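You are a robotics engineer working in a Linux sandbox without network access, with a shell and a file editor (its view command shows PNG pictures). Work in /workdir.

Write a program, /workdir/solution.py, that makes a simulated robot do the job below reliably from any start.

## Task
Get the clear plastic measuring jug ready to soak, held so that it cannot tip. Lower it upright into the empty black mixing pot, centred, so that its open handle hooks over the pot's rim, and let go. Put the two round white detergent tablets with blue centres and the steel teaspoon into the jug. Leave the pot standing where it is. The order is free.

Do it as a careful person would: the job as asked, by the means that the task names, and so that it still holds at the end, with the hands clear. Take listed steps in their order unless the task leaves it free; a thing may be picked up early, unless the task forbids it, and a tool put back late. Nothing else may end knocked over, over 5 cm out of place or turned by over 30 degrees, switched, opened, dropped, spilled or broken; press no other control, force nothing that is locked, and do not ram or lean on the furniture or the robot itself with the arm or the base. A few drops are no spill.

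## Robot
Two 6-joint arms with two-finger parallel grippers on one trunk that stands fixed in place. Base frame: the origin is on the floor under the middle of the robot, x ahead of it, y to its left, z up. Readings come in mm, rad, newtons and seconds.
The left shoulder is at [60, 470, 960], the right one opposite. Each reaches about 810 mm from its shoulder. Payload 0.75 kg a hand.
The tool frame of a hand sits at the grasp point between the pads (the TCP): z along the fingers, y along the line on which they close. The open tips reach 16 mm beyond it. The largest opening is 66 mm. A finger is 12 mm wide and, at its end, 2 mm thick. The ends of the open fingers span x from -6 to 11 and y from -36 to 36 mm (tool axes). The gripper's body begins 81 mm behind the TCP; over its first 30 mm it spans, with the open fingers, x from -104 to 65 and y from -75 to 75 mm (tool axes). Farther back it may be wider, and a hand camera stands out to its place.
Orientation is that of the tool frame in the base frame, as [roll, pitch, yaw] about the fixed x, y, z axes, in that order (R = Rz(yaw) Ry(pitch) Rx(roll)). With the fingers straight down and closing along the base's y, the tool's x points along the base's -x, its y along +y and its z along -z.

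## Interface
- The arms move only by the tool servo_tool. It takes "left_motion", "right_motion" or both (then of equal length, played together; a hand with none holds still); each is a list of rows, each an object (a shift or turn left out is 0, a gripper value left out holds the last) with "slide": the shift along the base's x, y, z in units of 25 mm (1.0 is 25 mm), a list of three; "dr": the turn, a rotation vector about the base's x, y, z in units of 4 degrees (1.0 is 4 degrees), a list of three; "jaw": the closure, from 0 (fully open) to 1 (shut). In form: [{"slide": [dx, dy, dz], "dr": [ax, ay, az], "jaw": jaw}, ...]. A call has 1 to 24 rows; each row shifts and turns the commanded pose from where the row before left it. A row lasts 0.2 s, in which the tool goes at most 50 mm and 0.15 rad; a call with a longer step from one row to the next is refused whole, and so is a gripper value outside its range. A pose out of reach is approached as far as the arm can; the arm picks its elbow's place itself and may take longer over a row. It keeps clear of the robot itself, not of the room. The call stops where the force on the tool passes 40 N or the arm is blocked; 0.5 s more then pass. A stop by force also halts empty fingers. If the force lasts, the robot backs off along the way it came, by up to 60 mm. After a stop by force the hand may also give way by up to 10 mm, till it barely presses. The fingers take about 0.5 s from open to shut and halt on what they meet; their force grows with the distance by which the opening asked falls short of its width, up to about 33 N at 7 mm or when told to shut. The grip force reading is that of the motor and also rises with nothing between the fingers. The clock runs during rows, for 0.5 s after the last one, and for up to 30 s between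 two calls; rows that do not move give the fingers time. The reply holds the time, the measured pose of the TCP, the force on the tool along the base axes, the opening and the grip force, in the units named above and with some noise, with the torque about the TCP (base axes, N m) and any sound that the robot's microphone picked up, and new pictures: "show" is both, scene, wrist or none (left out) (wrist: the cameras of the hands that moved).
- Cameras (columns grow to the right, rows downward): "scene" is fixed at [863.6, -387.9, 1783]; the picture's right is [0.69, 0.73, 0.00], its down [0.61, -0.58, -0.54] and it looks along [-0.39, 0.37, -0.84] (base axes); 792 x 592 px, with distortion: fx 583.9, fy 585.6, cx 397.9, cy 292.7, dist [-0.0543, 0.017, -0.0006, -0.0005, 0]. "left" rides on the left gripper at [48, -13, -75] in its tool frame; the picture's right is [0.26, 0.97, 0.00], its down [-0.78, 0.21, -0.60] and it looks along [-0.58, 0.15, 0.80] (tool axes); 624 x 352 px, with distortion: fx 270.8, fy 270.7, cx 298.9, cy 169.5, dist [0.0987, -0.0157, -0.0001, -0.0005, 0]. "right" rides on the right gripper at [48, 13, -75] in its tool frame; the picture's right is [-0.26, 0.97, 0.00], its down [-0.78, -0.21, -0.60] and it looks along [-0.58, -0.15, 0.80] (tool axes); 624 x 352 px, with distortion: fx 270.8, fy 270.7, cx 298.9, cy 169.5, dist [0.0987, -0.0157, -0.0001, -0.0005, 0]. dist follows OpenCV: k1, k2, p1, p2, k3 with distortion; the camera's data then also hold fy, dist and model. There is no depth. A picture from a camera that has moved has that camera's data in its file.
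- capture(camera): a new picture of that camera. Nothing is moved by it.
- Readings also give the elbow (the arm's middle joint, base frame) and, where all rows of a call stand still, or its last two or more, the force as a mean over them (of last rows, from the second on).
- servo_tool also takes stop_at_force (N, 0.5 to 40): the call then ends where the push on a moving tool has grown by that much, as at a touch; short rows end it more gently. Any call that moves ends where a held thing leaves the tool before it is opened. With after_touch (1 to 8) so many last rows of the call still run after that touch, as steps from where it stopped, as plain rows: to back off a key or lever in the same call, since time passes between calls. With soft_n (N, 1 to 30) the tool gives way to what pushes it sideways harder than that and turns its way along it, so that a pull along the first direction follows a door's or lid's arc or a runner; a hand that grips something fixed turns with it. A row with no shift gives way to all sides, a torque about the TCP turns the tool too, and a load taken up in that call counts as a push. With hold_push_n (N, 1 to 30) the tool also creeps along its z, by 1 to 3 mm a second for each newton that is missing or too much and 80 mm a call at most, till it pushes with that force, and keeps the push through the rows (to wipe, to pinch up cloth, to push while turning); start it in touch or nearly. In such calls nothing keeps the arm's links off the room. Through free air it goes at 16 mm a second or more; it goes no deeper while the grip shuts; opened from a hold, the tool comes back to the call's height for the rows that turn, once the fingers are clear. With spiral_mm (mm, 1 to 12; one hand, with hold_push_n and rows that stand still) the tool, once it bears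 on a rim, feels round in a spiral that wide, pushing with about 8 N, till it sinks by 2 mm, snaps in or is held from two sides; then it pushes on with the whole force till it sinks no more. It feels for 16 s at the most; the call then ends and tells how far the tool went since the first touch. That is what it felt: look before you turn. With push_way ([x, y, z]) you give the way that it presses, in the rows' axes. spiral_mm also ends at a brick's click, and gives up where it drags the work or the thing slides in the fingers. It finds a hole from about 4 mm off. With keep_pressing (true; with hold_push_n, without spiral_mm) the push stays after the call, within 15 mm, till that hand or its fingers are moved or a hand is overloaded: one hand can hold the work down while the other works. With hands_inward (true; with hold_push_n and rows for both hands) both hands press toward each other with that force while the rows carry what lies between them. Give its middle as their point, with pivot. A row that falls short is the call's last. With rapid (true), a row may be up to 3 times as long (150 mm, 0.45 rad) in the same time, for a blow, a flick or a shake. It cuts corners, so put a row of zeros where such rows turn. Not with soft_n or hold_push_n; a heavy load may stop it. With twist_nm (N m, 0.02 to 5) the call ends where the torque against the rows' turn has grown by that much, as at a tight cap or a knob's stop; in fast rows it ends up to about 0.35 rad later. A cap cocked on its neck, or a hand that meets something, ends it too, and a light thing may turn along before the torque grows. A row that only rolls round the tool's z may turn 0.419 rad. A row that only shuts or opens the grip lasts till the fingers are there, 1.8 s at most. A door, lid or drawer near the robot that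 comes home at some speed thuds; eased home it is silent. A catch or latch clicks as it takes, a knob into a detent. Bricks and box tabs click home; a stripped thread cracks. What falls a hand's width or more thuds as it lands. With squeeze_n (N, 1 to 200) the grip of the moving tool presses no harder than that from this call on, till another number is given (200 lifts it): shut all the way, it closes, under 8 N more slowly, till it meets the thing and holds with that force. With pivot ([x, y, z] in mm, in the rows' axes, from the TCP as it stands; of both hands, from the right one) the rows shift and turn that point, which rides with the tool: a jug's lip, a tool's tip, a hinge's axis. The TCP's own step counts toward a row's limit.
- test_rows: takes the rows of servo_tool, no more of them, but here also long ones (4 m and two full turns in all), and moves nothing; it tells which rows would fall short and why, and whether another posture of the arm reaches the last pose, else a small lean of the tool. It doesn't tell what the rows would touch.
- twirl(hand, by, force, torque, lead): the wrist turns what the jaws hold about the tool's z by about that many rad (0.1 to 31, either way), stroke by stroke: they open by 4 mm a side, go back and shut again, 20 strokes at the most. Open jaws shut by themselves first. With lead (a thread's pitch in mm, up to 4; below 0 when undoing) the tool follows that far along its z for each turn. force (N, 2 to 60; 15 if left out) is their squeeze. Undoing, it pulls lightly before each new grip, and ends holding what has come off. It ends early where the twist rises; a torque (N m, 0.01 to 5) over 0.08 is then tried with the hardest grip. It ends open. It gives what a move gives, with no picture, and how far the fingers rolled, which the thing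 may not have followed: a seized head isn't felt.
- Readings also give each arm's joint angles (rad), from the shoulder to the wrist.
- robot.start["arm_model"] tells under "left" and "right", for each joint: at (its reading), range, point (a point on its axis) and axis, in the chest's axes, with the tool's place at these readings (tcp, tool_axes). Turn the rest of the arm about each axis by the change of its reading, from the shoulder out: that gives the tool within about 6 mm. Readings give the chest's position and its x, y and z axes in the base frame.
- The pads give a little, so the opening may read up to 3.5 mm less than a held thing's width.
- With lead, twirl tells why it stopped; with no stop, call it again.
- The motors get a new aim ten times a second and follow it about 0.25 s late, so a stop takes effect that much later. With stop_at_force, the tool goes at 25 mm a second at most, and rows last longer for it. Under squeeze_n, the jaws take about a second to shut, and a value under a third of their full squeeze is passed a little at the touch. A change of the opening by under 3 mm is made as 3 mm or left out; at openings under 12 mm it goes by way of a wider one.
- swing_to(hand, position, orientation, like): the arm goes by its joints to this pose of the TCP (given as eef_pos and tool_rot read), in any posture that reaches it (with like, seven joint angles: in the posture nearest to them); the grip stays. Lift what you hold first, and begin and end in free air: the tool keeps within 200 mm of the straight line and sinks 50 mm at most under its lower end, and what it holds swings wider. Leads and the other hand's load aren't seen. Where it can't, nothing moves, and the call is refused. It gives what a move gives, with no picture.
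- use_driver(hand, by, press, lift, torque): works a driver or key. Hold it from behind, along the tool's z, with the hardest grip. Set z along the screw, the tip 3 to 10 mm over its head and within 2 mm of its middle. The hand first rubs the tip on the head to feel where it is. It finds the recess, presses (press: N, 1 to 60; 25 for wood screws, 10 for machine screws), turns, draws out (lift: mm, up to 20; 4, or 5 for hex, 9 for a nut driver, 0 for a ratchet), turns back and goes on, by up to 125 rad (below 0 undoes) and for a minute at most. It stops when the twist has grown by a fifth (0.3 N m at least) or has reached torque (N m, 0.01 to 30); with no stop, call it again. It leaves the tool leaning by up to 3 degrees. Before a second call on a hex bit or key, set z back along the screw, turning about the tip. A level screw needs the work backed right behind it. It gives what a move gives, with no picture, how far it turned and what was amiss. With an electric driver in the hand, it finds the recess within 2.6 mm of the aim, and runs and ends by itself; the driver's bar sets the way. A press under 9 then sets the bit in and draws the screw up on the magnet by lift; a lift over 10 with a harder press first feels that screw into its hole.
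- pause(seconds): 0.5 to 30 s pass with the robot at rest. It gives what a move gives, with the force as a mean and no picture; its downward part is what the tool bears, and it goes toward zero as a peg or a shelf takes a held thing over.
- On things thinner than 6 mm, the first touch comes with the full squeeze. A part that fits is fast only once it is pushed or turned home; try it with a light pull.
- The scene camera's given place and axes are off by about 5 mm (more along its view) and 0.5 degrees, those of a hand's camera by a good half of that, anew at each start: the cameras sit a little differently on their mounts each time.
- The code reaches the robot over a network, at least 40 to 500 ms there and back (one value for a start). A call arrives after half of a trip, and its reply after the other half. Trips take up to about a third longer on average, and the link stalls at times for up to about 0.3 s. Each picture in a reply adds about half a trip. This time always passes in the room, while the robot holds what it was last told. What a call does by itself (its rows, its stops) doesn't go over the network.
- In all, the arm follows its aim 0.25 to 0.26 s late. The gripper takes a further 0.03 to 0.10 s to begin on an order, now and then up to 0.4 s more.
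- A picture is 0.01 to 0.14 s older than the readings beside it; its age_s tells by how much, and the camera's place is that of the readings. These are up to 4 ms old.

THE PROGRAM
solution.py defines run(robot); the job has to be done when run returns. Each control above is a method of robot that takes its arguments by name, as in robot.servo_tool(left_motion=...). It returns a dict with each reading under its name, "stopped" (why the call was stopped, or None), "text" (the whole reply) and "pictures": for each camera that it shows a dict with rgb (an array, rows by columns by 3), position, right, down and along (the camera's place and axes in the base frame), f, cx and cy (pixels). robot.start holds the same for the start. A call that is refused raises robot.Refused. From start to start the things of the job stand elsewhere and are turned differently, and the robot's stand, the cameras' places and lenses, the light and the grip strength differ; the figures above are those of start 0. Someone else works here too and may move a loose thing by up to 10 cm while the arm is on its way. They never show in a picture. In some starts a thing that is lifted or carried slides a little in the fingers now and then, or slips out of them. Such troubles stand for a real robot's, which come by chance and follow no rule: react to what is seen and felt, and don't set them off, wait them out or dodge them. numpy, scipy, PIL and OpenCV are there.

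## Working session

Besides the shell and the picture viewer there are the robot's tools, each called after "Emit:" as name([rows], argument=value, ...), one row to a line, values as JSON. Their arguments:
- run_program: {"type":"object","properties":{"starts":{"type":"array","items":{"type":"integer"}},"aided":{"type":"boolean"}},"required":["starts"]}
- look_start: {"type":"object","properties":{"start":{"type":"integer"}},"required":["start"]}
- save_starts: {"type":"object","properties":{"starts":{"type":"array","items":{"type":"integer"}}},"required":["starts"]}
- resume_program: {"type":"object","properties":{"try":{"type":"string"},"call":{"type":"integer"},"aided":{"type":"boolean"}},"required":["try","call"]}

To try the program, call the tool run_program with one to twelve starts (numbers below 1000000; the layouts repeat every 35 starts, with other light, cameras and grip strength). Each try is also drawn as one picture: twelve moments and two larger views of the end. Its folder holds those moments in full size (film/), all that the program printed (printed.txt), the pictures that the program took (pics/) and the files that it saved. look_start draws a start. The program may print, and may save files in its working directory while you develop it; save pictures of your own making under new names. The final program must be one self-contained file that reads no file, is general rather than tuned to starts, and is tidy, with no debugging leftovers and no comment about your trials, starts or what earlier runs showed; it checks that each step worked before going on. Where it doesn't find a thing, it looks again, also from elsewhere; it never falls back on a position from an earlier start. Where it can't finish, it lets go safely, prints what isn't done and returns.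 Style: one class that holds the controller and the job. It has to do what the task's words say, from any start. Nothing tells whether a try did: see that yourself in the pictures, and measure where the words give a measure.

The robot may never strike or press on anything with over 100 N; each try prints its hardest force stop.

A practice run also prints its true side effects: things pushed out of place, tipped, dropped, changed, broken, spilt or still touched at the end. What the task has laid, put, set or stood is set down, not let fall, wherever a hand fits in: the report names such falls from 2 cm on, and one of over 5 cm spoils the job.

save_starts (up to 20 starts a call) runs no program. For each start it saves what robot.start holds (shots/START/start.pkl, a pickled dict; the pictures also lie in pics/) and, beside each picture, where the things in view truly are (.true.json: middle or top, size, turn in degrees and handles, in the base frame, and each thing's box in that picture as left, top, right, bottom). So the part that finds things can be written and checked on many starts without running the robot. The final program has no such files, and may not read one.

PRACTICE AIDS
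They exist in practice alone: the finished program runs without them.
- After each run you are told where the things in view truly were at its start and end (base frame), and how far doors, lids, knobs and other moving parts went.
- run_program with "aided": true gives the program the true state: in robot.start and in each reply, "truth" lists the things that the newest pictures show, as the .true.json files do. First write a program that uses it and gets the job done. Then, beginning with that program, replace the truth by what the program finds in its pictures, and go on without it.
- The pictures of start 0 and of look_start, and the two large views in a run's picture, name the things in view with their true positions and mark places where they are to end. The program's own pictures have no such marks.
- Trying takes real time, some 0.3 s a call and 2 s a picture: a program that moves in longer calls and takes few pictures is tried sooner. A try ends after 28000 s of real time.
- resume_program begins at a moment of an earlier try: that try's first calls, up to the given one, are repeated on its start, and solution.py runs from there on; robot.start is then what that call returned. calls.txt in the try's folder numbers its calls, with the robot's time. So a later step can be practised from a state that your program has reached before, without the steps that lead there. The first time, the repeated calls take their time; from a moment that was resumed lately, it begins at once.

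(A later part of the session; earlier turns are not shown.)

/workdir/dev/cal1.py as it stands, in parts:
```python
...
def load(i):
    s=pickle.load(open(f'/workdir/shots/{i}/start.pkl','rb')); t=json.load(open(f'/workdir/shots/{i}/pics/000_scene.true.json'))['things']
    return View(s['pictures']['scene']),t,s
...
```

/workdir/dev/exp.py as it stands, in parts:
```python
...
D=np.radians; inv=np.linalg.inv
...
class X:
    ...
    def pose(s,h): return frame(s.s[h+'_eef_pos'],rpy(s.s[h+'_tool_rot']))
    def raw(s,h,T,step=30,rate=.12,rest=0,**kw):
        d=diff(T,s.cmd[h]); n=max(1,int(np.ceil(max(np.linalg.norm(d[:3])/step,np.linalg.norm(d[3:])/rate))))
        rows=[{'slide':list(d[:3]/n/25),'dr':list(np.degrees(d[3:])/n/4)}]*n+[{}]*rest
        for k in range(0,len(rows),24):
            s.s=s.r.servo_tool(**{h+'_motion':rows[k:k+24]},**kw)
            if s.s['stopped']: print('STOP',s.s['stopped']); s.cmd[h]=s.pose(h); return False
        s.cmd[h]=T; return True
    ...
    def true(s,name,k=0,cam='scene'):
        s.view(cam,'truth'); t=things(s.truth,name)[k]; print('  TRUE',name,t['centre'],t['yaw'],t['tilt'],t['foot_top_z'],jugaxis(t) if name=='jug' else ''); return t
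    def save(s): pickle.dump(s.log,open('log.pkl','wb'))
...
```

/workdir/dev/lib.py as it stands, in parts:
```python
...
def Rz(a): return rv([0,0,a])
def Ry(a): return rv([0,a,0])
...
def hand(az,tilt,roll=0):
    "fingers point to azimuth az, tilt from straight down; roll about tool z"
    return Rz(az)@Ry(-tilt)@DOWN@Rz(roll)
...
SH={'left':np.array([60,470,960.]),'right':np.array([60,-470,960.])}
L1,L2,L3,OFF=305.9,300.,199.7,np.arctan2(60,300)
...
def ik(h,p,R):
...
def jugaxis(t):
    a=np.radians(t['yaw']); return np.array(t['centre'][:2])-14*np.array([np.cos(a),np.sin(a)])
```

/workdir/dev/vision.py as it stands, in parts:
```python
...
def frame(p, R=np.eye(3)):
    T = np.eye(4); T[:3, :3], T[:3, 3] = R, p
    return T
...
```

```bash
cd /workdir; cat dev/vision.py; head -60 runs/008_start0/printed.txt
```

```text
import numpy as np, cv2
from functools import cached_property
from scipy.spatial.transform import Rotation
UP = np.array([0.0, 0.0, 1.0])
DIRS = 12

def turn(v): return Rotation.from_rotvec(np.asarray(v, float)).as_matrix()
def turn_of(R): return Rotation.from_matrix(R).as_rotvec()
def unit(v): return v / (np.linalg.norm(v, axis=-1, keepdims=True) + 1e-9)
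def dot(a, b): return np.sum(a * b, axis=-1, keepdims=True)
def frame(p, R=np.eye(3)):
    T = np.eye(4); T[:3, :3], T[:3, 3] = R, p
    return T
def apply(T, P): return np.asarray(P, float) @ T[:3, :3].T + T[:3, 3]
def nudged(T, d): return frame(T[:3, 3] + d[:3], turn(d[3:]) @ T[:3, :3])
def standing(x, y, z, yaw=0.0): return frame([x, y, z], turn([0, 0, yaw]))

def curve(P, facing=0.0, weight=1.0):
    P = np.asarray(P, float); z = np.zeros_like(P)
    return np.c_[P, unit(np.gradient(P, axis=0)), z, z, z + facing, z[:, 0] + weight]
def ring(r, z, n=40, solid=False, weight=1.0):
    a = (np.arange(n) + 0.5) * 2 * np.pi / n
    out = np.c_[np.cos(a), np.sin(a), 0 * a]
    r = r(a)[:, None] if callable(r) else r
    P = out * r + z * UP
    rows = curve(np.r_[P[-1:], P, P[:1]], weight=weight)[1:-1]
    rows[:, 12:15] = out * solid
    return rows
def tube(P, wide, thick, weight=1.0):
    rows = curve(P, weight=weight)
    side = np.array([0.0, 1.0, 0.0])
    rows[:, 6:9] = np.multiply.outer(np.broadcast_to(wide, len(rows)), side)
    rows[:, 9:12] = np.cross(rows[:, 3:6], side) * np.broadcast_to(thick, len(rows))[:, None]
    other = rows.copy(); other[:, 3:6] *= -1
    return np.r_[rows, other]
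def cone(r0, z0, r1, z1, n=10, weight=1.0):
    r = np.linspace(r0, r1, n)
    rows = tube(np.outer(np.linspace(z0, z1, n), UP), r, r, weight)
    return rows

def outline(shape, eye):
    """Edge points, their directions and weights as seen from eye (in the thing's frame)."""
    C, T, A, B, N, w = (shape[:, i:i + 3] for i in range(0, 18, 3))
    eye = eye[..., None, :]
    P = C
    for _ in range(3):
        n = np.cross(T, unit(P - eye))
        a, b = dot(A, n), dot(B, n)
        P = C + (A * a + B * b) / (np.hypot(a, b) + 1e-9)
    sight = unit(eye - P)
    seen = (dot(N, sight) >= 0.1 * dot(N, N)) & (np.linalg.norm(np.cross(T, unit(eye - C)), axis=-1, keepdims=True) > 0.3 + 0.2*(dot(A,A)>400))
    return P, T, (w * seen)[..., 0]

class View:
    def __init__(self, pic):
        u, _, vt = np.linalg.svd(np.array([pic['right'], pic['down'], pic['along']], float).T)
        self.eye, self.axes = np.array(pic['position'], float), u @ vt
        self.focal = np.array([pic['f'], pic.get('fy', pic['f'])], float)
        self.centre = np.array([pic['cx'], pic['cy']], float)
        self.dist = np.array(pic.get('dist', np.zeros(5)), float)
        self.rgb = np.asarray(pic['rgb'])
        self.free = np.ones(self.rgb.shape[:2], np.uint8)
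        self.free[:4] = self.free[-4:] = self.free[:, :4] = self.free[:, -4:] = 0

    def project(self, P):
        q = (np.asarray(P, float) - self.eye) @ self.axes
        n = q[..., :2] / np.maximum(q[..., 2:], 1.0)
        r = np.minimum(dot(n, n), 2.5)
        k1, k2, _, _, k3 = self.dist
        return n * (1 + r * (k1 + r * (k2 + r * k3))) * self.focal + self.centre

    def rays(self, uv):
        d = (np.asarray(uv, float) - self.centre) / self.focal
        k1, k2, _, _, k3 = self.dist
        n = d
        for _ in range(6):
            r = dot(n, n)
            n = d / (1 + r * (k1 + r * (k2 + r * k3)))
        return unit(np.concatenate([n, np.ones_like(n[..., :1])], -1) @ self.axes.T)

    def on_level(self, uv, z):
        d = self.rays(uv)
        return self.eye + d * (z - self.eye[2]) / np.minimum(d[..., 2:], -0.02)

    def at(self, image, uv, layer=None):
        x = np.clip(np.rint(uv[..., 0]), 0, self.free.shape[1] - 1).astype(int)
        y = np.clip(np.rint(uv[..., 1]), 0, self.free.shape[0] - 1).astype(int)
        return image[y, x] if layer is None else image[layer, y, x]

    @cached_property
    def tones(self):
        c = np.log(self.rgb.astype(np.float32) + 40)
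        return np.dstack([c @ np.float32([0.3, 0.5, 0.2]), c[..., 2] - c[..., 0]])

    @cached_property
    def edges(self):
        y, x = np.mgrid[-8:9, -8:9]
        energy = []
        for a in np.arange(DIRS) * np.pi / DIRS:
            along, across = x * np.cos(a) + y * np.sin(a), y * np.cos(a) - x * np.sin(a)
            bell = np.exp(-0.5 * (along / 2.8) ** 2 - 0.5 * (across / 1.1) ** 2)
            step, line = bell * across, bell * (across ** 2 - np.sum(bell * across ** 2) / bell.sum())
            energy.append(sum(cv2.filter2D(self.tones, -1, np.float32(k / np.linalg.norm(k))) ** 2 for k in (step, line)))
        energy = np.array(energy)
        plain = (self.free > 0) & (self.rgb.max(2) > 90)
        noise = np.percentile(energy[:, plain][:, ::7], 30, axis=(0, 1)) if plain.sum() > 500 else np.full(2, 1e-4)
        energy = energy @ np.float32(1 / (noise + 1e-6))
        peak = cv2.dilate(energy.max(0), np.ones((5, 5), np.uint8))
        return energy / (peak + EDGE0) * self.free

    @cached_property
    def contrast(self):
        usual = cv2.blur(self.edges.mean(0), (11, 11))
        return np.array([cv2.GaussianBlur(e, (0, 0), 1.0) - usual for e in self.edges]) * self.free

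    def trace(self, P, T):
        uv = self.project(P)
        way = unit(self.project(P + T) - uv)
        layer = np.rint(np.arctan2(way[..., 1], way[..., 0]) * DIRS / np.pi).astype(int) % DIRS
        return uv, way[..., ::-1] * [-1, 1], layer

    def score(self, shape, spots, R=np.eye(3)):
        out = []
        for part in np.array_split(spots, 1 + len(spots) // 2000):
            P, T, w = outline(shape, (self.eye - part) @ R)
            uv, _, layer = self.trace(P @ R.T + part[:, None], T @ R.T)
            out.append(np.sum(w * self.at(self.contrast, uv, layer), -1) / (w.sum(-1) + 1e-9))
        return np.concatenate(out)

    def match(self, shape, T, reach):
        P, way, w = outline(shape, (self.eye - T[:3, 3]) @ T[:3, :3])
        P = apply(T, P)
        uv, across, layer = self.trace(P, way @ T[:3, :3].T)
        w = w * self.at(self.free, uv)
        d = np.linspace(-3, 3, 13 + 2 * int(4 * reach)) * reach
        xy = np.float32(uv[:, None] + d[:, None] * across[:, None])
        h = self.free.shape[0]
        strength = cv2.remap(self.edges.reshape(DIRS * h, -1), xy[..., 0], np.clip(xy[..., 1], 0, h - 1) + np.float32(layer[:, None] * h), cv2.INTER_LINEAR)
        pull = strength ** 2 * np.exp(-0.5 * (d / reach) ** 2)
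        total = pull.sum(1) * (d[1] - d[0])
        return P, across, pull @ d / (pull.sum(1) + 1e-9), w * total / (total + 0.25), w
EDGE0 = 40.0

def fit(views, shape, T0, spread, start=None, reaches=(4, 4, 3, 3, 2, 2, 2, 1.4, 1.4, 1.4, 1, 1, 1, 1)):
    """spread: six prior sigmas (mm, rad)"""
    T = T0 if start is None else start
    spread = np.asarray(spread, float) + 1e-9
    for reach in reaches:
        H = np.diag(spread ** -2)
        g = -H @ np.r_[T[:3, 3] - T0[:3, 3], turn_of(T[:3, :3] @ T0[:3, :3].T)]
        found = seen = 0.0
        for view in views:
            P, across, gap, w, w0 = view.match(shape, T, reach)
            uv = view.project(P)
            slope = np.stack([dot(view.project(P + 0.1 * e) - uv, across)[:, 0] / 0.1 for e in np.eye(3)], 1)
            J = np.c_[slope, np.cross(P - T[:3, 3], slope)]
            k = w / (2.0 * reach) ** 2
            H, g = H + J.T @ (J * k[:, None]), g + J.T @ (k * gap) * 1.5
            found, seen = found + w.sum(), seen + w0.sum()
        T = nudged(T, np.linalg.solve(H, g))
    return T, found / (seen + 1e-9), seen

def jug_shape(rt=58.9, rb=48.6, h=144.8, sp=11.8, spw=0.66, spp=2.3, hr=95.0, hz=132.0, hb=32.0, hw=10.4, ht=4.8, rs=59.6, rs0=49.9, zb=1.0, bend=16.):
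    rim = lambda a: rt + sp * np.clip(1 - (np.hypot(a - np.pi, 0.08) - 0.08) / spw, 0, 1) ** spp
    a = np.linspace(0.3, 1.3, 3)
    bar = np.r_[[[x, 0, hz] for x in np.linspace(63, hr - bend, 4)],
                np.c_[hr - bend + bend * np.sin(a), 0 * a, hz - bend + bend * np.cos(a)],
                [[hr, 0, z] for z in np.linspace(hz - bend - 3, hb + 5, 8)]]
    return np.r_[ring(rim, h, 56), ring(rb, zb, 32), cone(rs0 + (rs - rs0) * 8 / 145, 8, rs0 + (rs - rs0) * 112 / 145, 112, 10), tube(bar, hw, ht)]
def pot_shape(ro=78.4, ri=71.2, h=135.0, rb=60.6, rs=76.9, zb=0., rf=61.2, zf=1.):
    return np.r_[ring(ro, h, 40), ring(ri, h, 40), ring(rb, zb, 36, True), ring(rf, zf, 20, weight=0.5), cone(rb + (rs - rb) * 10 / 135, 10, rb + (rs - rb) * 115 / 135, 115, 10)]
def tablet_shape(r=19.5, h=16.0, rt=17.5, rblue=8.8, zblue=16.2, zb=1.5, rb=19., zs=14.):
    edge = ring(r, zs, 32, True)
    edge[:, 12:15] = unit(edge[:, 12:15] + 1.2 * UP)
    return np.r_[ring(rt, h, 32), edge, ring(rblue, zblue, 24), ring(rb, zb, 32, True, 0.6), cone(r, 5, r, 11, 3)]

def draw(view, shape, T, im, colour=(0, 255, 0), k=1):
    P, way, w = outline(shape, (view.eye - T[:3, 3]) @ T[:3, :3])
    for (u, v), ww in zip(view.project(apply(T, P)), w):
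        if ww > 0 and abs(u) < 5000 and abs(v) < 5000: cv2.circle(im, (int((u + .5) * k * 16 - 8), int((v + .5) * k * 16 - 8)), 16, colour, -1, cv2.LINE_AA, 4)

def finger_shape(w=66.0, xa=8.0, xb=-1.4, zt=16.2, y0=0.0, x1=-21.9, x2=19.7, t2=26.0, t0=3.1, y1=5.7):
    rows = []
    s = np.linspace(0.06, 0.7, 10)[:, None]
    for side in (-1, 1):
        y = w / 2 + y0
        line = lambda a, b, s: curve((np.array(a) * (1 - s) + np.array(b) * s) * [1, side, 1])
        rows += [line([xa, y + t0, zt], [x2, y + t2, -40], s), line([xb, y, zt], [x1, y + y1, -40], s),
                 line([xa, y, zt], [xb, y, zt], np.linspace(0.2, 0.8, 6)[:, None])]
    return np.concatenate(rows)

def mask_fingers(view, tool, width):
    tip = [[8, 0, 16], [-2, 0, 16], [8, 3, 16], [20, 26, -40], [-21, 5, -40], [-21, 26, -40], [-27, 6, -58], [22, 32, -56]]
    root = [[31, 4, -48], [27, 27, -50], [33, 4, -62], [28, 30, -62], [0, 6, -62], [0, 6, -48]]
    for side in (-1, 1):
        for part in (tip, root):
            P = (np.array(part, float) + [0, width / 2, 0]) * [1, side, 1]
            s = np.linspace(0, 1, 12)[:, None, None, None]
            P = apply(tool, (P[:, None] * s + P[None] * (1 - s)).reshape(-1, 3))
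            hull = cv2.convexHull(np.int32(view.project(P[(P - view.eye) @ view.axes[:, 2] > 8])))
            cv2.fillConvexPoly(view.free, hull, 0)
            cv2.polylines(view.free, [hull], True, 0, 11)
jaw 66 65.9 0.0 None
t=112 right [ 511.9 -124.  1035.3] err [-4.7 -2.3 -5.6 -0.2  0.5 -0.3] bias [0. 0. 0.] 0 w 65.9 F [-20.9, -16.0, -10.8]
t=114 right [ 511.9 -124.   935.3] err [-1.5  0.  -2.3 -0.   0.2 -0.1] bias [0. 0. 0.] 0 w 65.9 F [6.5, 4.6, 5.7]
  fit [-0.1  1.7  1.6 -1.3 -1.3 -0. ] 0.8 100.6
t=124 right [ 518.1 -117.9  905.9] err [-1.1 -1.2 -4.1 -0.4  0.5  0.1] bias [ 2.5  1.3 16.7] 6 w 65.9 F [-2.6, -2.6, -5.6]
  fit [-1.   1.  -1.1 -0.5 -0.5 -0. ] 0.8 98.6
t=129 right [ 517.1 -116.9  884.8] err [-0.8 -0.2  0.2  0.1 -0.1 -0. ] bias [-0.4  1.1  2.3] 2 w 65.9 F [-6.6, -5.3, 1.3]
  fit [-0.5  0.6 -0.6 -0.   0.   0. ] 0.81 91.6
jaw 0 38.7 12.9 None
t=135 right [ 516.6 -116.3 1066.2] err [-1.3  0.5 -5.8 -0.3  0.4 -0.2] bias [-0.  0.  0.] 0 w 38.7 F [-19.6, -15.6, -10.6]
t=146 right [ 361.9    9.9 1097.3] err [ 25.5 -26.4 -21.9  -0.4   0.2  -4.1] bias [-202.6  174.1  110.7] 6 w 38.7 F [-1.3, -3.1, -6.9]
  tablet [390.0, -19.0, 1062.0] 3 jug [350.0, 4.0, 953.0] 5 tip [ 387.4  -16.5 1059.1]
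t=152 right [ 359.3   12.4 1039.4] err [ 0.3 -2.3 -1.7 -0.3 -0.1 -0. ] bias [-224.1  204.6  115.9] 2 w 38.4 F [-15.4, -27.1, -13.5]
  tablet [363.0, 8.0, 1026.0] 1 jug [344.0, 14.0, 952.0] 6 tip [ 359.7   10.1 1021.4]
jaw 46 46.4 0.0 None
  tablet [363.0, 4.0, 890.0] 174 jug [345.0, 14.0, 952.0] 6 tip [ 359.7   11.5 1022.1]
t=163 right [ 359.3   12.4 1099.4] err [ 220.8 -203.1 -117.6   -0.    -0.9  -34.5] bias [-0.  0.  0.] 0 w 46.4 F [-27.4, -14.5, -9.4]
jaw 66 65.9 0.1 None
t=166 right [ 624.7 -104.8 1030.4] err [  15.4 -114.4  -69.3   -6.    15.3  -16.8] bias [-0.  0.  0.] 0 w 65.9 F [-2.8, -1.1, 1.5]
t=168 right [ 624.7 -104.8  930.4] err [  15.8 -115.4  -50.6   -5.1   14.8  -17.8] bias [-0.  0.  0.] 0 w 65.9 F [8.6, 3.8, 19.7]
  fit [ -5.3  -6.4 -17.    0.1  -0.1   0. ] 0.38 10.200000000000001
STOP stopped in row 5 (right hand): the force on the tool passed its limit at 42 N (the readings are from after the stop); the commanded pose is now the measured one
t=172 right [ 632.8 -101.8  886.2] err [  14.8 -115.5   -5.6   -3.4   13.4  -18.7] bias [-0.  0.  0.] 0 w 65.9 F [2.2, 1.7, 9.6]
  fit [ 6.2 -2.6 -2.9 -0.1  0.3  0. ] 0.34 27.6
STOP stopped in row 3 (right hand): the force on the tool passed its limit at 40 N (the readings are from after the stop); the commanded pose is now the measured one
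t=180 right [ 639.  -104.4  863.4] err [ 4.9 -4.6 16.1  0.6 -1.2 -0.7] bias [ -2.    9.4 -12.8] 1 w 65.9 F [6.6, 3.9, 1.6]
  fit [ 1.9 -5.9 -1.2 -0.   1.2  0. ] 0.18 89.8
jaw 0 0.0 20.2 None
t=187 right [ 640.9 -110.3 1044.1] err [  0.9   2.1 -56.1   0.5  -1.2  -0.1] bias [-0.  0. -0.] 0 w 0.0 F [-20.5, -13.3, -4.1]
t=199 right [ 361.9    9.9 1097.3] err [ -2.1  -2.7 -25.2   0.1  -0.1  -0.2] bias [  0.7   2.9 156.3] 6 w 0.0 F [1.7, 3.0, 0.2]
  tablet [415.0, -67.0, 892.0] 91 jug [445.0, -117.0, 924.0] 85 tip [ 359.9    7.3 1055.8]
t=203 right [ 306.8   84.2 1226.1] err [  49.2  -78.5 -143.9    0.6   -0.4   -0.2] bias [-81.8 127.6 397.2] 2 w 0.0 F [-3.1, -6.2, -0.7]
  tablet [415.0, -67.0, 892.0] 91 jug [445.0, -117.0, 924.0] 85 tip [ 356.2    6.  1065.9]
t=210 right [ 306.8   84.2 1186.1] err [  37.9  -65.6 -109.6    1.    -0.7    0.2] bias [-152.7  240.9  613.5] 2 w 0.0 F [-1.5, -3.9, 1.4]
  tablet [415.0, -67.0, 892.0] 91 jug [445.0, -117.0, 924.0] 85 tip [ 345.    19.  1060.2]
t=215 right [ 306.8   84.2 1156.1] err [ 28.7 -53.6 -88.4   1.2  -0.7   0.2] bias [-207.2  332.9  787.5] 2 w 0.0 F [-3.2, -7.4, -0.6]
  tablet [415.0, -67.0, 892.0] 91 jug [445.0, -117.0, 924.0] 85 tip [ 335.7   31.  1051.4]
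t=220 right [ 306.8   84.2 1141.1] err [ 24.4 -49.3 -76.3   1.3  -0.8   0.2] bias [-251.3  413.2  934.5] 2 w 0.0 F [-1.1, -4.8, 0.1]
  tablet [415.0, -67.0, 892.0] 91 jug [445.0, -117.0, 924.0] 85 tip [ 331.5   35.3 1048.5]
t=224 right [ 306.8   84.2 1131.1] err [ 20.9 -46.9 -65.8   1.4  -1.    0.3] bias [-289.3  486.8 1064.3] 2 w 0.0 F [-3.3, -5.2, 0.4]
  tablet [415.0, -67.0, 892.0] 91 jug [445.0, -117.0, 924.0] 85 tip [ 328.    37.8 1049. ]
t=229 right [ 306.8   84.2 1121.1] err [ 15.4 -43.4 -57.3   1.3  -0.9  -0.2] bias [-318.2  555.9 1178.7] 2 w 0.0 F [-2.0, -5.9, 0.2]
  tablet [415.0, -67.0, 892.0] 91 jug [445.0, -117.0, 924.0] 85 tip [ 322.5   41.3 1047.5]
jaw 46 46.1 0.0 None
  tablet [415.0, -67.0, 892.0] 91 jug [445.0, -117.0, 924.0] 85 tip [ 322.3   41.8 1047.4]
STOP stopped in row 20 (right hand): the force on the tool passed its limit at 43 N (the readings are from after the stop); the commanded pose is now the measured one
t=237 right [ 306.8   84.2 1266.1] err [  69.2 -126.3 -338.9    6.2   -5.8    2.6] bias [-0.  0.  0.] 0 w 46.1 F [-9.2, -12.9, -4.2]
[{'name': 'detergent tablet', 'centre': [657.0, -74.0, 868.0], 'size': [39.0, 39.0, 16.0], 'yaw': 31.0, 'tilt': 0, 'foot_top_z': [860.0, 876.0]}, {'name': 'detergent tablet', 'centre': [415.0, -67.0, 892.0], 'size': [39.0, 39.0, 16.0], 'yaw': -135.0, 'tilt': 91, 'foot_top_z': [871.0, 913.0]}]
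```

```bash
cd /workdir; ls runs/008_start0; cut -c1-220 runs/008_start0/calls.txt | sed -n '86,135p'
```

```text
calls.txt
film
film.png
log.pkl
pics
printed.txt
solution.py
86 101.8 s capture
87 103.2 s servo_tool
88 106.9 s servo_tool
89 108.1 s servo_tool
90 111.9 s servo_tool
91 113.6 s servo_tool
92 114.0 s capture
93 117.3 s servo_tool
94 118.4 s servo_tool
95 119.5 s servo_tool
96 120.6 s servo_tool
97 121.6 s servo_tool
98 122.7 s servo_tool
99 123.8 s servo_tool
100 124.2 s capture
101 126.7 s servo_tool
102 128.0 s servo_tool
103 129.1 s servo_tool
104 129.4 s capture
105 132.7 s servo_tool
106 133.0 s capture
107 135.3 s servo_tool
108 135.7 s capture
109 137.7 s servo_tool
110 139.2 s servo_tool
111 140.7 s servo_tool
112 142.0 s servo_tool
113 143.3 s servo_tool
114 144.6 s servo_tool
115 145.8 s servo_tool
116 146.2 s capture
117 148.9 s servo_tool
118 151.0 s servo_tool
119 152.4 s servo_tool
120 152.7 s capture
121 153.3 s capture
122 155.1 s servo_tool
123 155.5 s capture
124 156.1 s capture
125 162.0 s servo_tool
126 163.3 s servo_tool
127 164.6 s servo_tool
128 166.1 s servo_tool
129 167.8 s servo_tool
130 168.2 s capture
131 171.5 s servo_tool
132 171.9 s capture
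133 178.0 s servo_tool
134 180.1 s servo_tool
135 180.6 s capture
```

```bash
cd /workdir; cat > solution.py <<'EOF'
def run(robot):
    s=robot.servo_tool(right_motion=[{'slide':[0.5,-0.5,0.8]}]*3+[{'slide':[1,-1,0.4]}]*5)
    print(s['text'])
EOF
```

```text
(no output)
```

Emit:
resume_program(try="runs/008_start0", call=124, aided=true)

```text
start 0: the program ran to its end; ended at 158 s after 1 calls; force stops 0; side effects: none; picture: runs/009_start0/film.png
truly, at the start (base frame, mm): measuring jug middle [549.0, 142.0, 932.0], turned -129.0 degrees; mixing pot middle [358.0, 16.0, 927.0], turned 127.0 degrees; detergent tablet middle [643.0, -92.0, 868.0], turned 45.0 degrees; detergent tablet middle [519.0, -119.0, 868.0], turned -168.0 degrees; teaspoon middle [635.0, -246.0, 867.0], turned 149.0 degrees
truly, at the end (base frame, mm): measuring jug middle [345.0, 14.0, 952.0], turned -153.0 degrees; mixing pot middle [363.0, 18.0, 927.0], turned 129.0 degrees; detergent tablet middle [643.0, -92.0, 868.0], turned 45.0 degrees; detergent tablet middle [363.0, 4.0, 890.0], turned -156.0 degrees; teaspoon middle [635.0, -246.0, 867.0], turned 149.0 degrees; front right carcass screw middle [756.0, 91.0, 1023.0], slid to 0.0 (shut -1.0, open 23.0)
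truly, parts that move: front right carcass screw slides from -1 (shut) to 23 (open) mm: 0 at the start, 0 to 0 on the way, 0 at the end; back right carcass screw slides from -1 (shut) to 23 (open) mm: 0 at the start, 0 to 0 on the way, 0 at the end; vice jaw slides from -2 (shut) to 55 (open) mm: -2 at the start, -2 to -2 on the way, -2 at the end; vice handle turns from 0 (shut) to 4900 (open) degrees: 0 at the start, 0 to 0 on the way, 0 at the end
t: 157.8
left_eef_pos: [300.8, 331.5, 1181.7]
left_tool_rot: [2.833, 0.061, 1.384]
left_force: [1.3, -0.8, 0.1]
left_wrist_torque: [0.0, 0.0, 0.0]
left_width: 13.8
left_grasp_force: 0.1
left_joint angles: [0.564, -0.398, 0.0, 1.587, -0.058, 1.644, -1.199]
left_elbow: [8.0, 502.9, 1260.0]
right_eef_pos: [382.5, -13.2, 1077.7]
right_tool_rot: [-3.141, 0.208, -2.131]
right_force: [-6.6, -8.3, -2.8]
right_wrist_torque: [0.21, -0.26, -0.08]
right_width: 46.4
right_grasp_force: 0.0
right_joint angles: [0.951, 0.803, 0.0, 0.255, 0.012, 1.878, -0.054]
right_elbow: [209.1, -260.8, 1125.9]
right hand out of reach, approached as far as the arm can: row 3 (row 3: the arm is stretched; short by 27.0 mm and 0.0 rad)
right joints allow a turn about the tool's z of: [2.967, -2.967]
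chest position: [0.1, 0.1, 960.0]
chest axes: [[1.0, 0.0, 0.0], [0.0, 1.0, 0.0], [0.0, 0.0, 1.0]]
```

```bash
cd /workdir; cat dev/summ.py | head -30; cat > dev/an2.py <<'EOF'
import sys,json,glob,pickle; sys.path.insert(0,'/workdir/dev')
from lib import *
def mint(h,p,lim=592):
    az=np.arctan2(*(np.array(p)-SH[h])[1::-1])
    for t in range(0,121,2):
        R=hand(az,np.radians(t)); w=np.array(p)-R[:,2]*216-SH[h]
        if np.linalg.norm(w)<lim: return t
    return -1
for s in range(35):
    T=json.load(open(glob.glob(f'/workdir/shots/{s}/pics/*scene*.true.json')[0]))
    T=T if isinstance(T,list) else T.get('things',T.get('truth'))
    g=lambda n:[t for t in T if n in t['name'] and 'size' in t]
    pot=g('mixing pot')[0]['centre']; jug=g('jug')[0]; ja=jugaxis(jug)
    out=f"{s:2d} pot {pot[0]:.0f},{pot[1]:4.0f} R{mint('right',[*pot[:2],1060]):3d} L{mint('left',[*pot[:2],1060]):3d} | jug {ja[0]:.0f},{ja[1]:4.0f} y{jug['yaw']:4.0f} L{mint('left',[*ja,1000]):3d} d{np.hypot(*(ja-pot[:2])):.0f}|"
    for t in g('tablet')+g('teaspoon'):
        c=t['centre']; out+=f" {c[0]:.0f},{c[1]:4.0f} R{mint('right',[*c[:2],863]):3d} L{mint('left',[*c[:2],863]):3d};"
    if g('teaspoon'):
        t=g('teaspoon')[0]; c=t['centre']; az=np.degrees(np.arctan2(c[1]+470,c[0]-60)); out+=f" rel {(t['yaw']-az+180)%360-180:.0f}"
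    print(out)
EOF
python dev/an2.py
```

```text
import pickle, json, sys, numpy as np, glob, os
for i in sorted(int(os.path.basename(d)) for d in glob.glob('shots/*')):
    s=pickle.load(open(f'shots/{i}/start.pkl','rb'))
    t=json.load(open(f'shots/{i}/pics/000_scene.true.json'))
    c=s['pictures']['scene']
    print(i,'cam',c['position'],c['along'],c['f'],c['rgb'].shape[:2],'L',s['left_eef_pos'],'R',s['right_eef_pos'])
    print('   ',' | '.join(f"{th['name'][:5]} {th.get('centre')} {th.get('yaw')} {'' if 'box' in th else 'NOBOX'}" if 'size' in th else str(th) for th in t['things']).replace('.0',''))
 0 pot 358,  16 R 18 L 12 | jug 558, 153 y-129 L 16 d242| 643, -92 R 32 L -1; 519,-119 R  0 L 48; 635,-246 R 10 L -1; rel 128
 1 pot 351, -61 R  2 L 26 | jug 535,  79 y 136 L 22 d231| 643,-233 R 14 L -1; 575,-206 R  0 L -1; 721,-269 R 30 L -1; rel 46
 2 pot 341,  35 R 20 L  6 | jug 483, 184 y  20 L  0 d206| 608, -57 R 30 L 52; 433,-118 R  0 L 32; 515, -11 R 18 L 22; rel -162
 3 pot 371,   6 R 18 L 16 | jug 581,  98 y 126 L 28 d229| 643, -92 R 32 L -1; 537,-182 R  0 L -1; 721,-240 R 32 L -1; rel -48
 4 pot 404,  38 R 28 L 14 | jug 593, 125 y 130 L 26 d208| 643, -92 R 32 L -1; 569, -74 R 18 L 46; 570,-195 R  0 L -1; rel 97
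 5 pot 416,-116 R  2 L 46 | jug 515,  74 y  51 L 18 d214| 643,-163 R 22 L -1; 514,-238 R  0 L -1; 731,-242 R 36 L -1; rel -109
 6 pot 369,  61 R 28 L  4 | jug 525, 182 y  85 L  4 d197| 643, -92 R 32 L -1; 546,-137 R  4 L 60; 674,-267 R 18 L -1; rel -61
 7 pot 417, -42 R 16 L 30 | jug 496, 183 y  71 L  0 d238| 643, -92 R 32 L -1; 531,-153 R  0 L 62; 713,-238 R 30 L -1; rel -168
 8 pot 408, -42 R 14 L 30 | jug 509, 175 y  94 L  2 d239| 643, -92 R 32 L -1; 547,-233 R  0 L -1; 719,-204 R 36 L -1; rel 95
 9 pot 393, -16 R 16 L 22 | jug 584, 145 y 179 L 22 d250| 643, -92 R 32 L -1; 540, -75 R 12 L 40; 578,-216 R  0 L -1; rel -151
10 pot 478, -17 R 28 L 34 | jug 535, 203 y  90 L  4 d227| 643, -92 R 32 L -1; 551,-238 R  0 L -1; 696,-220 R 28 L -1; rel 141
11 pot 424,-128 R  0 L 50 | jug 505,  98 y-156 L 12 d240| 643,-163 R 22 L -1; 489,-235 R  0 L -1; 698,-238 R 28 L -1; rel 51
12 pot 380, 223 R 68 L  0 | jug 581, 272 y -35 L  6 d206| 643, 120 R -1 L 28; 444, 102 R 30 L  0; 587,  -1 R 34 L 34; rel 142
13 pot 373, -67 R  4 L 30 | jug 491, 123 y  17 L  6 d223| 643,-163 R 22 L -1; 488,-170 R  0 L 56; 598,-274 R  0 L -1; rel 64
14 pot 350,  19 R 18 L 10 | jug 572,  89 y-141 L 26 d233| 643, -92 R 32 L -1; 460, -72 R  0 L 26; 614,-272 R  4 L -1; rel -96
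15 pot 443, -11 R 24 L 28 | jug 588, 135 y  48 L 24 d205| 643, -92 R 32 L -1; 528,-135 R  0 L 54; 574,-259 R  0 L -1; rel 105
16 pot 323,  62 R 24 L  0 | jug 564, 141 y -60 L 18 d254| 608, -57 R 30 L 52; 486,-115 R  0 L 40; 646,-165 R 22 L -1; rel 75
17 pot 387,   0 R 18 L 18 | jug 518, 224 y-117 L  0 d260| 643, -92 R 32 L -1; 513, -72 R  8 L 34; 701,-254 R 26 L -1; rel 39
18 pot 403, -85 R  4 L 38 | jug 528,  70 y  21 L 22 d199| 643,-233 R 14 L -1; 607,-370 R  0 L -1; 707,-284 R 26 L -1; rel -138
19 pot 426, -36 R 18 L 30 | jug 559, 148 y -61 L 16 d227| 643, -92 R 32 L -1; 549, -85 R 12 L 46; 626,-246 R  8 L -1; rel -90
20 pot 394,  -6 R 18 L 20 | jug 619, 151 y-132 L 28 d275| 643, -92 R 32 L -1; 484,-110 R  0 L 38; 586,-172 R  8 L -1; rel 149
21 pot 382,  16 R 22 L 14 | jug 593, 134 y  66 L 26 d242| 643, -92 R 32 L -1; 515, -93 R  4 L 40; 713,-193 R 36 L -1; rel 119
22 pot 458, -64 R 18 L 40 | jug 531, 156 y-157 L 10 d232| 643,-163 R 22 L -1; 593,-114 R 16 L 68; 727,-272 R 32 L -1; rel -48
23 pot 440, -45 R 18 L 34 | jug 534, 154 y -68 L 10 d220| 643, -92 R 32 L -1; 585,-211 R  2 L -1; 655,-240 R 16 L -1; rel 32
24 pot 409, -30 R 16 L 28 | jug 547, 156 y -91 L 12 d232| 643, -92 R 32 L -1; 500,-134 R  0 L 48; 606,-199 R  8 L -1; rel 80
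25 pot 370,  30 R 22 L 10 | jug 549, 181 y -78 L 10 d234| 643, -92 R 32 L -1; 494,-139 R  0 L 48; 642,-229 R 14 L -1; rel -15
26 pot 388, -39 R 12 L 26 | jug 510, 102 y -16 L 14 d186| 643,-163 R 22 L -1; 496,-238 R  0 L -1; 588,-195 R  6 L -1; rel 111
27 pot 377, -86 R  0 L 34 | jug 600,  57 y-142 L 38 d265| 643,-163 R 22 L -1; 540,-109 R  6 L 50; 592,-274 R  0 L -1; rel 119
28 pot 422, -13 R 22 L 26 | jug 561, 155 y -16 L 16 d218| 643, -92 R 32 L -1; 510,-112 R  0 L 44; 535,-219 R  0 L -1; rel 110
29 pot 361,  16 R 18 L 12 | jug 506, 113 y 125 L 10 d174| 643, -92 R 32 L -1; 423,-112 R  0 L 28; 713,-256 R 30 L -1; rel -109
30 pot 416,  33 R 28 L 16 | jug 552, 197 y  72 L  8 d213| 643, -92 R 32 L -1; 532,-190 R  0 L -1; 723,-202 R 38 L -1; rel 106
31 pot 405,  -9 R 20 L 22 | jug 455, 217 y  78 L  0 d232| 608, -57 R 30 L 52; 542, -76 R 12 L 42; 575,-211 R  0 L -1; rel -4
32 pot 416, -98 R  4 L 42 | jug 472, 112 y  46 L  4 d217| 643,-163 R 22 L -1; 482,-223 R  0 L -1; 612,-269 R  2 L -1; rel 159
33 pot 451,   1 R 28 L 28 | jug 519, 240 y -38 L  0 d248| 643, -92 R 32 L -1; 551, -73 R 14 L 42; 557,-191 R  0 L -1; rel -153
34 pot 322,  41 R 20 L  2 | jug 513, 224 y-101 L  0 d264| 643, -92 R 32 L -1; 484,-163 R  0 L 54; 645,-277 R 10 L -1; rel 82
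```

```bash
cd /workdir; python - <<'EOF'
import pickle,numpy as np
for i in (0,1,12,20,37):
    s=pickle.load(open(f'shots/{i}/start.pkl','rb'))
    print(i,s['chest position'],s['chest axes'],[j['point'] for j in s['arm_model']['left']['joints']] if 'joints' in s['arm_model']['left'] else '')
print(s.keys()); print(s['arm_model']['left']); print(s['arm_model']['right'])
EOF
ls runs/005_start0/pics | head -80; grep -n capture runs/005_start0/calls.txt | tr '\n' ' '
```

```text
0 [0.1, 0.1, 960.0] [[1.0, 0.0, 0.0], [0.0, 1.0, 0.0], [0.0, 0.0, 1.0]] 
1 [0.1, 0.2, 960.0] [[1.0, 0.0, 0.0], [0.0, 1.0, 0.0], [0.0, 0.0, 1.0]] 
12 [0.1, 0.2, 959.9] [[1.0, 0.0, 0.0], [0.0, 1.0, 0.0], [0.0, 0.0, 1.0]] 
20 [0.1, 0.2, 960.1] [[1.0, -0.0002, 0.0], [0.0002, 1.0, 0.0], [0.0, 0.0, 1.0]] 
37 [0.1, 0.0, 959.9] [[1.0, 0.0, 0.0], [0.0, 1.0, 0.0], [0.0, 0.0, 1.0]] 
dict_keys(['stopped', 'text', 't', 'left_eef_pos', 'left_tool_rot', 'left_force', 'left_wrist_torque', 'left_width', 'left_grasp_force', 'left_joint angles', 'left_elbow', 'right_eef_pos', 'right_tool_rot', 'right_force', 'right_wrist_torque', 'right_width', 'right_grasp_force', 'right_joint angles', 'right_elbow', 'chest position', 'chest axes', 'pictures', 'arm_model'])
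{'at': [1.04144, 0.32795, 0.0, 0.65589, -0.00105, 2.17014, 1.03987], 'range': [[-3.05433, 3.05433], [-1.81514, 1.22173], [0.0, 0.0], [0.03491, 3.10669], [-3.05433, 3.05433], [-1.8326, 2.19911], [-3.05433, 3.05433]], 'point': [[60.0, 470.0, -48.1], [60.0, 470.0, 0.0], [60.0, 470.0, 0.0], [137.3, 338.0, 264.8], [221.4, 194.2, 375.6], [263.4, 122.4, 431.0], [262.8, 123.5, 326.3]], 'axis': [[0.0, 0.0, -1.0], [0.8631, 0.505, 0.0], [0.0, 0.0, 0.0], [0.8631, 0.505, 0.0], [-0.4205, 0.7186, -0.5539], [0.8628, 0.5055, 0.0009], [0.0055, -0.0111, 0.9999]], 'slides': [False, False, False, False, False, False, False], 'tcp': [262.4, 124.6, 231.3], 'tool_axes': [[-1.0, 0.0001, 0.0047], [0.0001, 0.9999, 0.0111], [-0.0047, 0.0111, -0.9999]]}
{'at': [-0.0007, -0.33615, 0.0, 1.58371, -0.0014, 1.90031, 0.00087], 'range': [[-3.05433, 3.05433], [-1.81514, 1.22173], [0.0, 0.0], [0.03491, 3.10669], [-3.05433, 3.05433], [-1.8326, 2.19911], [-3.05433, 3.05433]], 'point': [[60.0, -470.0, -48.0], [60.0, -470.0, 0.0], [60.0, -470.0, 0.0], [17.2, -470.0, 302.8], [206.9, -470.1, 366.4], [301.7, -470.2, 398.2], [301.0, -470.3, 293.4]], 'axis': [[0.0, 0.0, 1.0], [0.0007, 1.0, 0.0], [0.0, 0.0, 0.0], [0.0007, 1.0, 0.0], [0.9482, -0.0006, 0.3177], [0.0011, 1.0, -0.0013], [-0.0062, -0.0013, -1.0]], 'slides': [False, False, False, False, False, False, False], 'tcp': [300.5, -470.4, 198.4], 'tool_axes': [[-1.0, 0.0028, 0.0054], [0.0028, 1.0, -0.0013], [-0.0054, -0.0013, -1.0]]}
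000_left.json
000_left.png
000_right.json
000_right.png
000_scene.json
000_scene.png
004_left.json
004_left.png
015_left.json
015_left.png
024_left.json
024_left.png
027_scene.json
027_scene.png
028_left.json
028_left.png
034_scene.json
034_scene.png
035_left.json
035_left.png
042_scene.json
042_scene.png
043_left.json
043_left.png
049_scene.json
049_scene.png
050_left.json
050_left.png
059_scene.json
059_scene.png
063_scene.json
063_scene.png
072_scene.json
072_scene.png
076_scene.json
076_scene.png
077_left.json
077_left.png
079_scene.json
079_scene.png
081_scene.json
081_scene.png
083_scene.json
083_scene.png
085_scene.json
085_scene.png
087_scene.json
087_scene.png
089_scene.json
089_scene.png
090_left.json
090_left.png
095_scene.json
095_scene.png
096_scene.json
096_scene.png
097_left.json
097_left.png
3:3 8.2 s capture 12:12 18.9 s capture 20:20 28.5 s capture 22:22 31.0 s capture 23:23 31.6 s capture 28:28 38.2 s capture 29:29 38.7 s capture 35:35 47.1 s capture 36:36 47.6 s capture 41:41 55.6 s capture 42:42 56.2 s capture 50:50 65.1 s capture 54:54 69.8 s capture 62:62 78.8 s capture 66:66 83.2 s capture 67:67 83.8 s capture 69:69 85.8 s capture 71:71 87.5 s capture 73:73 89.2 s capture 75:75 90.9 s capture 77:77 92.5 s capture 79:79 94.3 s capture 80:80 94.9 s capture 84:84 100.7 s capture 85:85 101.2 s capture 86:86 101.8 s capture 
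```

```bash
cd /workdir; cat > solution.py <<'EOF'
import sys
sys.path.insert(0,'/workdir/dev')
from exp import *
from lib import L1,L2,L3,OFF
def fk(h,q):
    d=lambda a:np.array([np.sin(a),0,np.cos(a)])
    R=Rz(q[0])@Ry(q[1]+q[2])@Rz(q[3])@Ry(q[4])@Rz(q[5])
    return frame(SH[h]+Rz(q[0])@(L1*d(q[1]+OFF)+L2*d(q[1]+q[2]))+L3*R[:,2],R)
def run(robot):
    b=X(robot,dict(left=np.zeros(3),right=np.zeros(3))); h='right'; out=[]
    for p,R in (([500,-300,1100],hand(D(21),D(25))),([430,-470,1130],hand(0,D(5)))):
        T=frame(p,R); b.raw(h,T); q0,_=ik(h,T[:3,3],R)
        amp=np.array([1,1,1,2,2,2])
        for k in list(range(1,7))+list(range(5,-7,-1))+list(range(-5,1))+[6,-6,6,0,-6,0]:
            c=q0+amp*k*.006; b.raw(h,fk(h,c)); P=b.pose(h); q,_=ik(h,P[:3,3],P[:3,:3]); out.append(np.r_[c-q0,q-q0,b.s[h+'_force']])
    np.save('fr.npy',out)
EOF
```

```text
(no output)
```

Emit:
run_program(starts=[0,1,2], aided=true)

```text
start 0: the program ran to its end; ended at 75 s after 62 calls; force stops 0; side effects: none; picture: runs/010_start0/film.png
truly, at the start (base frame, mm): measuring jug middle [549.0, 142.0, 932.0], turned -129.0 degrees; mixing pot middle [358.0, 16.0, 927.0], turned 127.0 degrees; detergent tablet middle [643.0, -92.0, 868.0], turned 45.0 degrees; detergent tablet middle [519.0, -119.0, 868.0], turned -168.0 degrees; teaspoon middle [635.0, -246.0, 867.0], turned 149.0 degrees
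truly, at the end (base frame, mm): measuring jug middle [549.0, 142.0, 932.0], turned -129.0 degrees; mixing pot middle [358.0, 16.0, 927.0], turned 127.0 degrees; detergent tablet middle [643.0, -92.0, 868.0], turned 45.0 degrees; detergent tablet middle [519.0, -119.0, 868.0], turned -168.0 degrees; teaspoon middle [635.0, -246.0, 867.0], turned 149.0 degrees; vice jaw middle [618.0, -457.0, 813.0], slid to -2.0 (shut -2.0, open 55.0); vice handle middle [533.0, -542.0, 777.0], turned to 0.0 degrees (shut 0.0, open 4900.0)
truly, parts that move: vice jaw slides from -2 (shut) to 55 (open) mm: -2 at the start, -2 to -2 on the way, -2 at the end; vice handle turns from 0 (shut) to 4900 (open) degrees: 0 at the start, 0 to 0 on the way, 0 at the end

start 1: the program ran to its end; ended at 63 s after 62 calls; force stops 0; side effects: none; picture: runs/010_start1/film.png
truly, at the start (base frame, mm): measuring jug middle [525.0, 89.0, 932.0], turned 136.0 degrees; mixing pot middle [351.0, -61.0, 927.0], turned 6.0 degrees; detergent tablet middle [643.0, -233.0, 868.0], turned 45.0 degrees; detergent tablet middle [575.0, -206.0, 868.0], turned -127.0 degrees; teaspoon middle [721.0, -269.0, 867.0], turned 63.0 degrees
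truly, at the end (base frame, mm): measuring jug middle [525.0, 89.0, 932.0], turned 136.0 degrees; mixing pot middle [351.0, -61.0, 927.0], turned 6.0 degrees; detergent tablet middle [643.0, -233.0, 868.0], turned 45.0 degrees; detergent tablet middle [575.0, -206.0, 868.0], turned -127.0 degrees; teaspoon middle [721.0, -269.0, 867.0], turned 63.0 degrees; vice jaw middle [618.0, -598.0, 813.0], slid to -2.0 (shut -2.0, open 55.0); vice handle middle [533.0, -684.0, 777.0], turned to 0.0 degrees (shut 0.0, open 4900.0)
truly, parts that move: front right carcass screw slides from -1 (shut) to 23 (open) mm: 0 at the start, 0 to 0 on the way, 0 at the end; back right carcass screw slides from -1 (shut) to 23 (open) mm: 0 at the start, 0 to 0 on the way, 0 at the end; vice jaw slides from -2 (shut) to 55 (open) mm: -2 at the start, -2 to -2 on the way, -2 at the end; vice handle turns from 0 (shut) to 4900 (open) degrees: 0 at the start, 0 to 0 on the way, 0 at the end

start 2: the program ran to its end; ended at 71 s after 62 calls; force stops 0; side effects: none; picture: runs/010_start2/film.png
truly, at the start (base frame, mm): measuring jug middle [496.0, 189.0, 932.0], turned 20.0 degrees; mixing pot middle [341.0, 35.0, 927.0], turned -67.0 degrees; detergent tablet middle [608.0, -57.0, 868.0], turned 45.0 degrees; detergent tablet middle [433.0, -118.0, 868.0], turned 59.0 degrees; teaspoon middle [515.0, -11.0, 867.0], turned -117.0 degrees; vice handle middle [497.0, -507.0, 777.0], turned to 0.0 degrees (shut 0.0, open 4900.0); vice jaw middle [582.0, -422.0, 813.0], slid to -2.0 (shut -2.0, open 55.0)
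truly, at the end (base frame, mm): measuring jug middle [496.0, 189.0, 932.0], turned 20.0 degrees; mixing pot middle [341.0, 35.0, 927.0], turned -67.0 degrees; detergent tablet middle [608.0, -57.0, 868.0], turned 45.0 degrees; detergent tablet middle [433.0, -118.0, 868.0], turned 59.0 degrees; teaspoon middle [515.0, -11.0, 867.0], turned -117.0 degrees; vice jaw middle [582.0, -422.0, 813.0], slid to -2.0 (shut -2.0, open 55.0); vice handle middle [497.0, -507.0, 777.0], turned to 0.0 degrees (shut 0.0, open 4900.0)
truly, parts that move: vice handle turns from 0 (shut) to 4900 (open) degrees: 0 at the start, 0 to 0 on the way, 0 at the end; vice jaw slides from -2 (shut) to 55 (open) mm: -2 at the start, -2 to -2 on the way, -2 at the end
```

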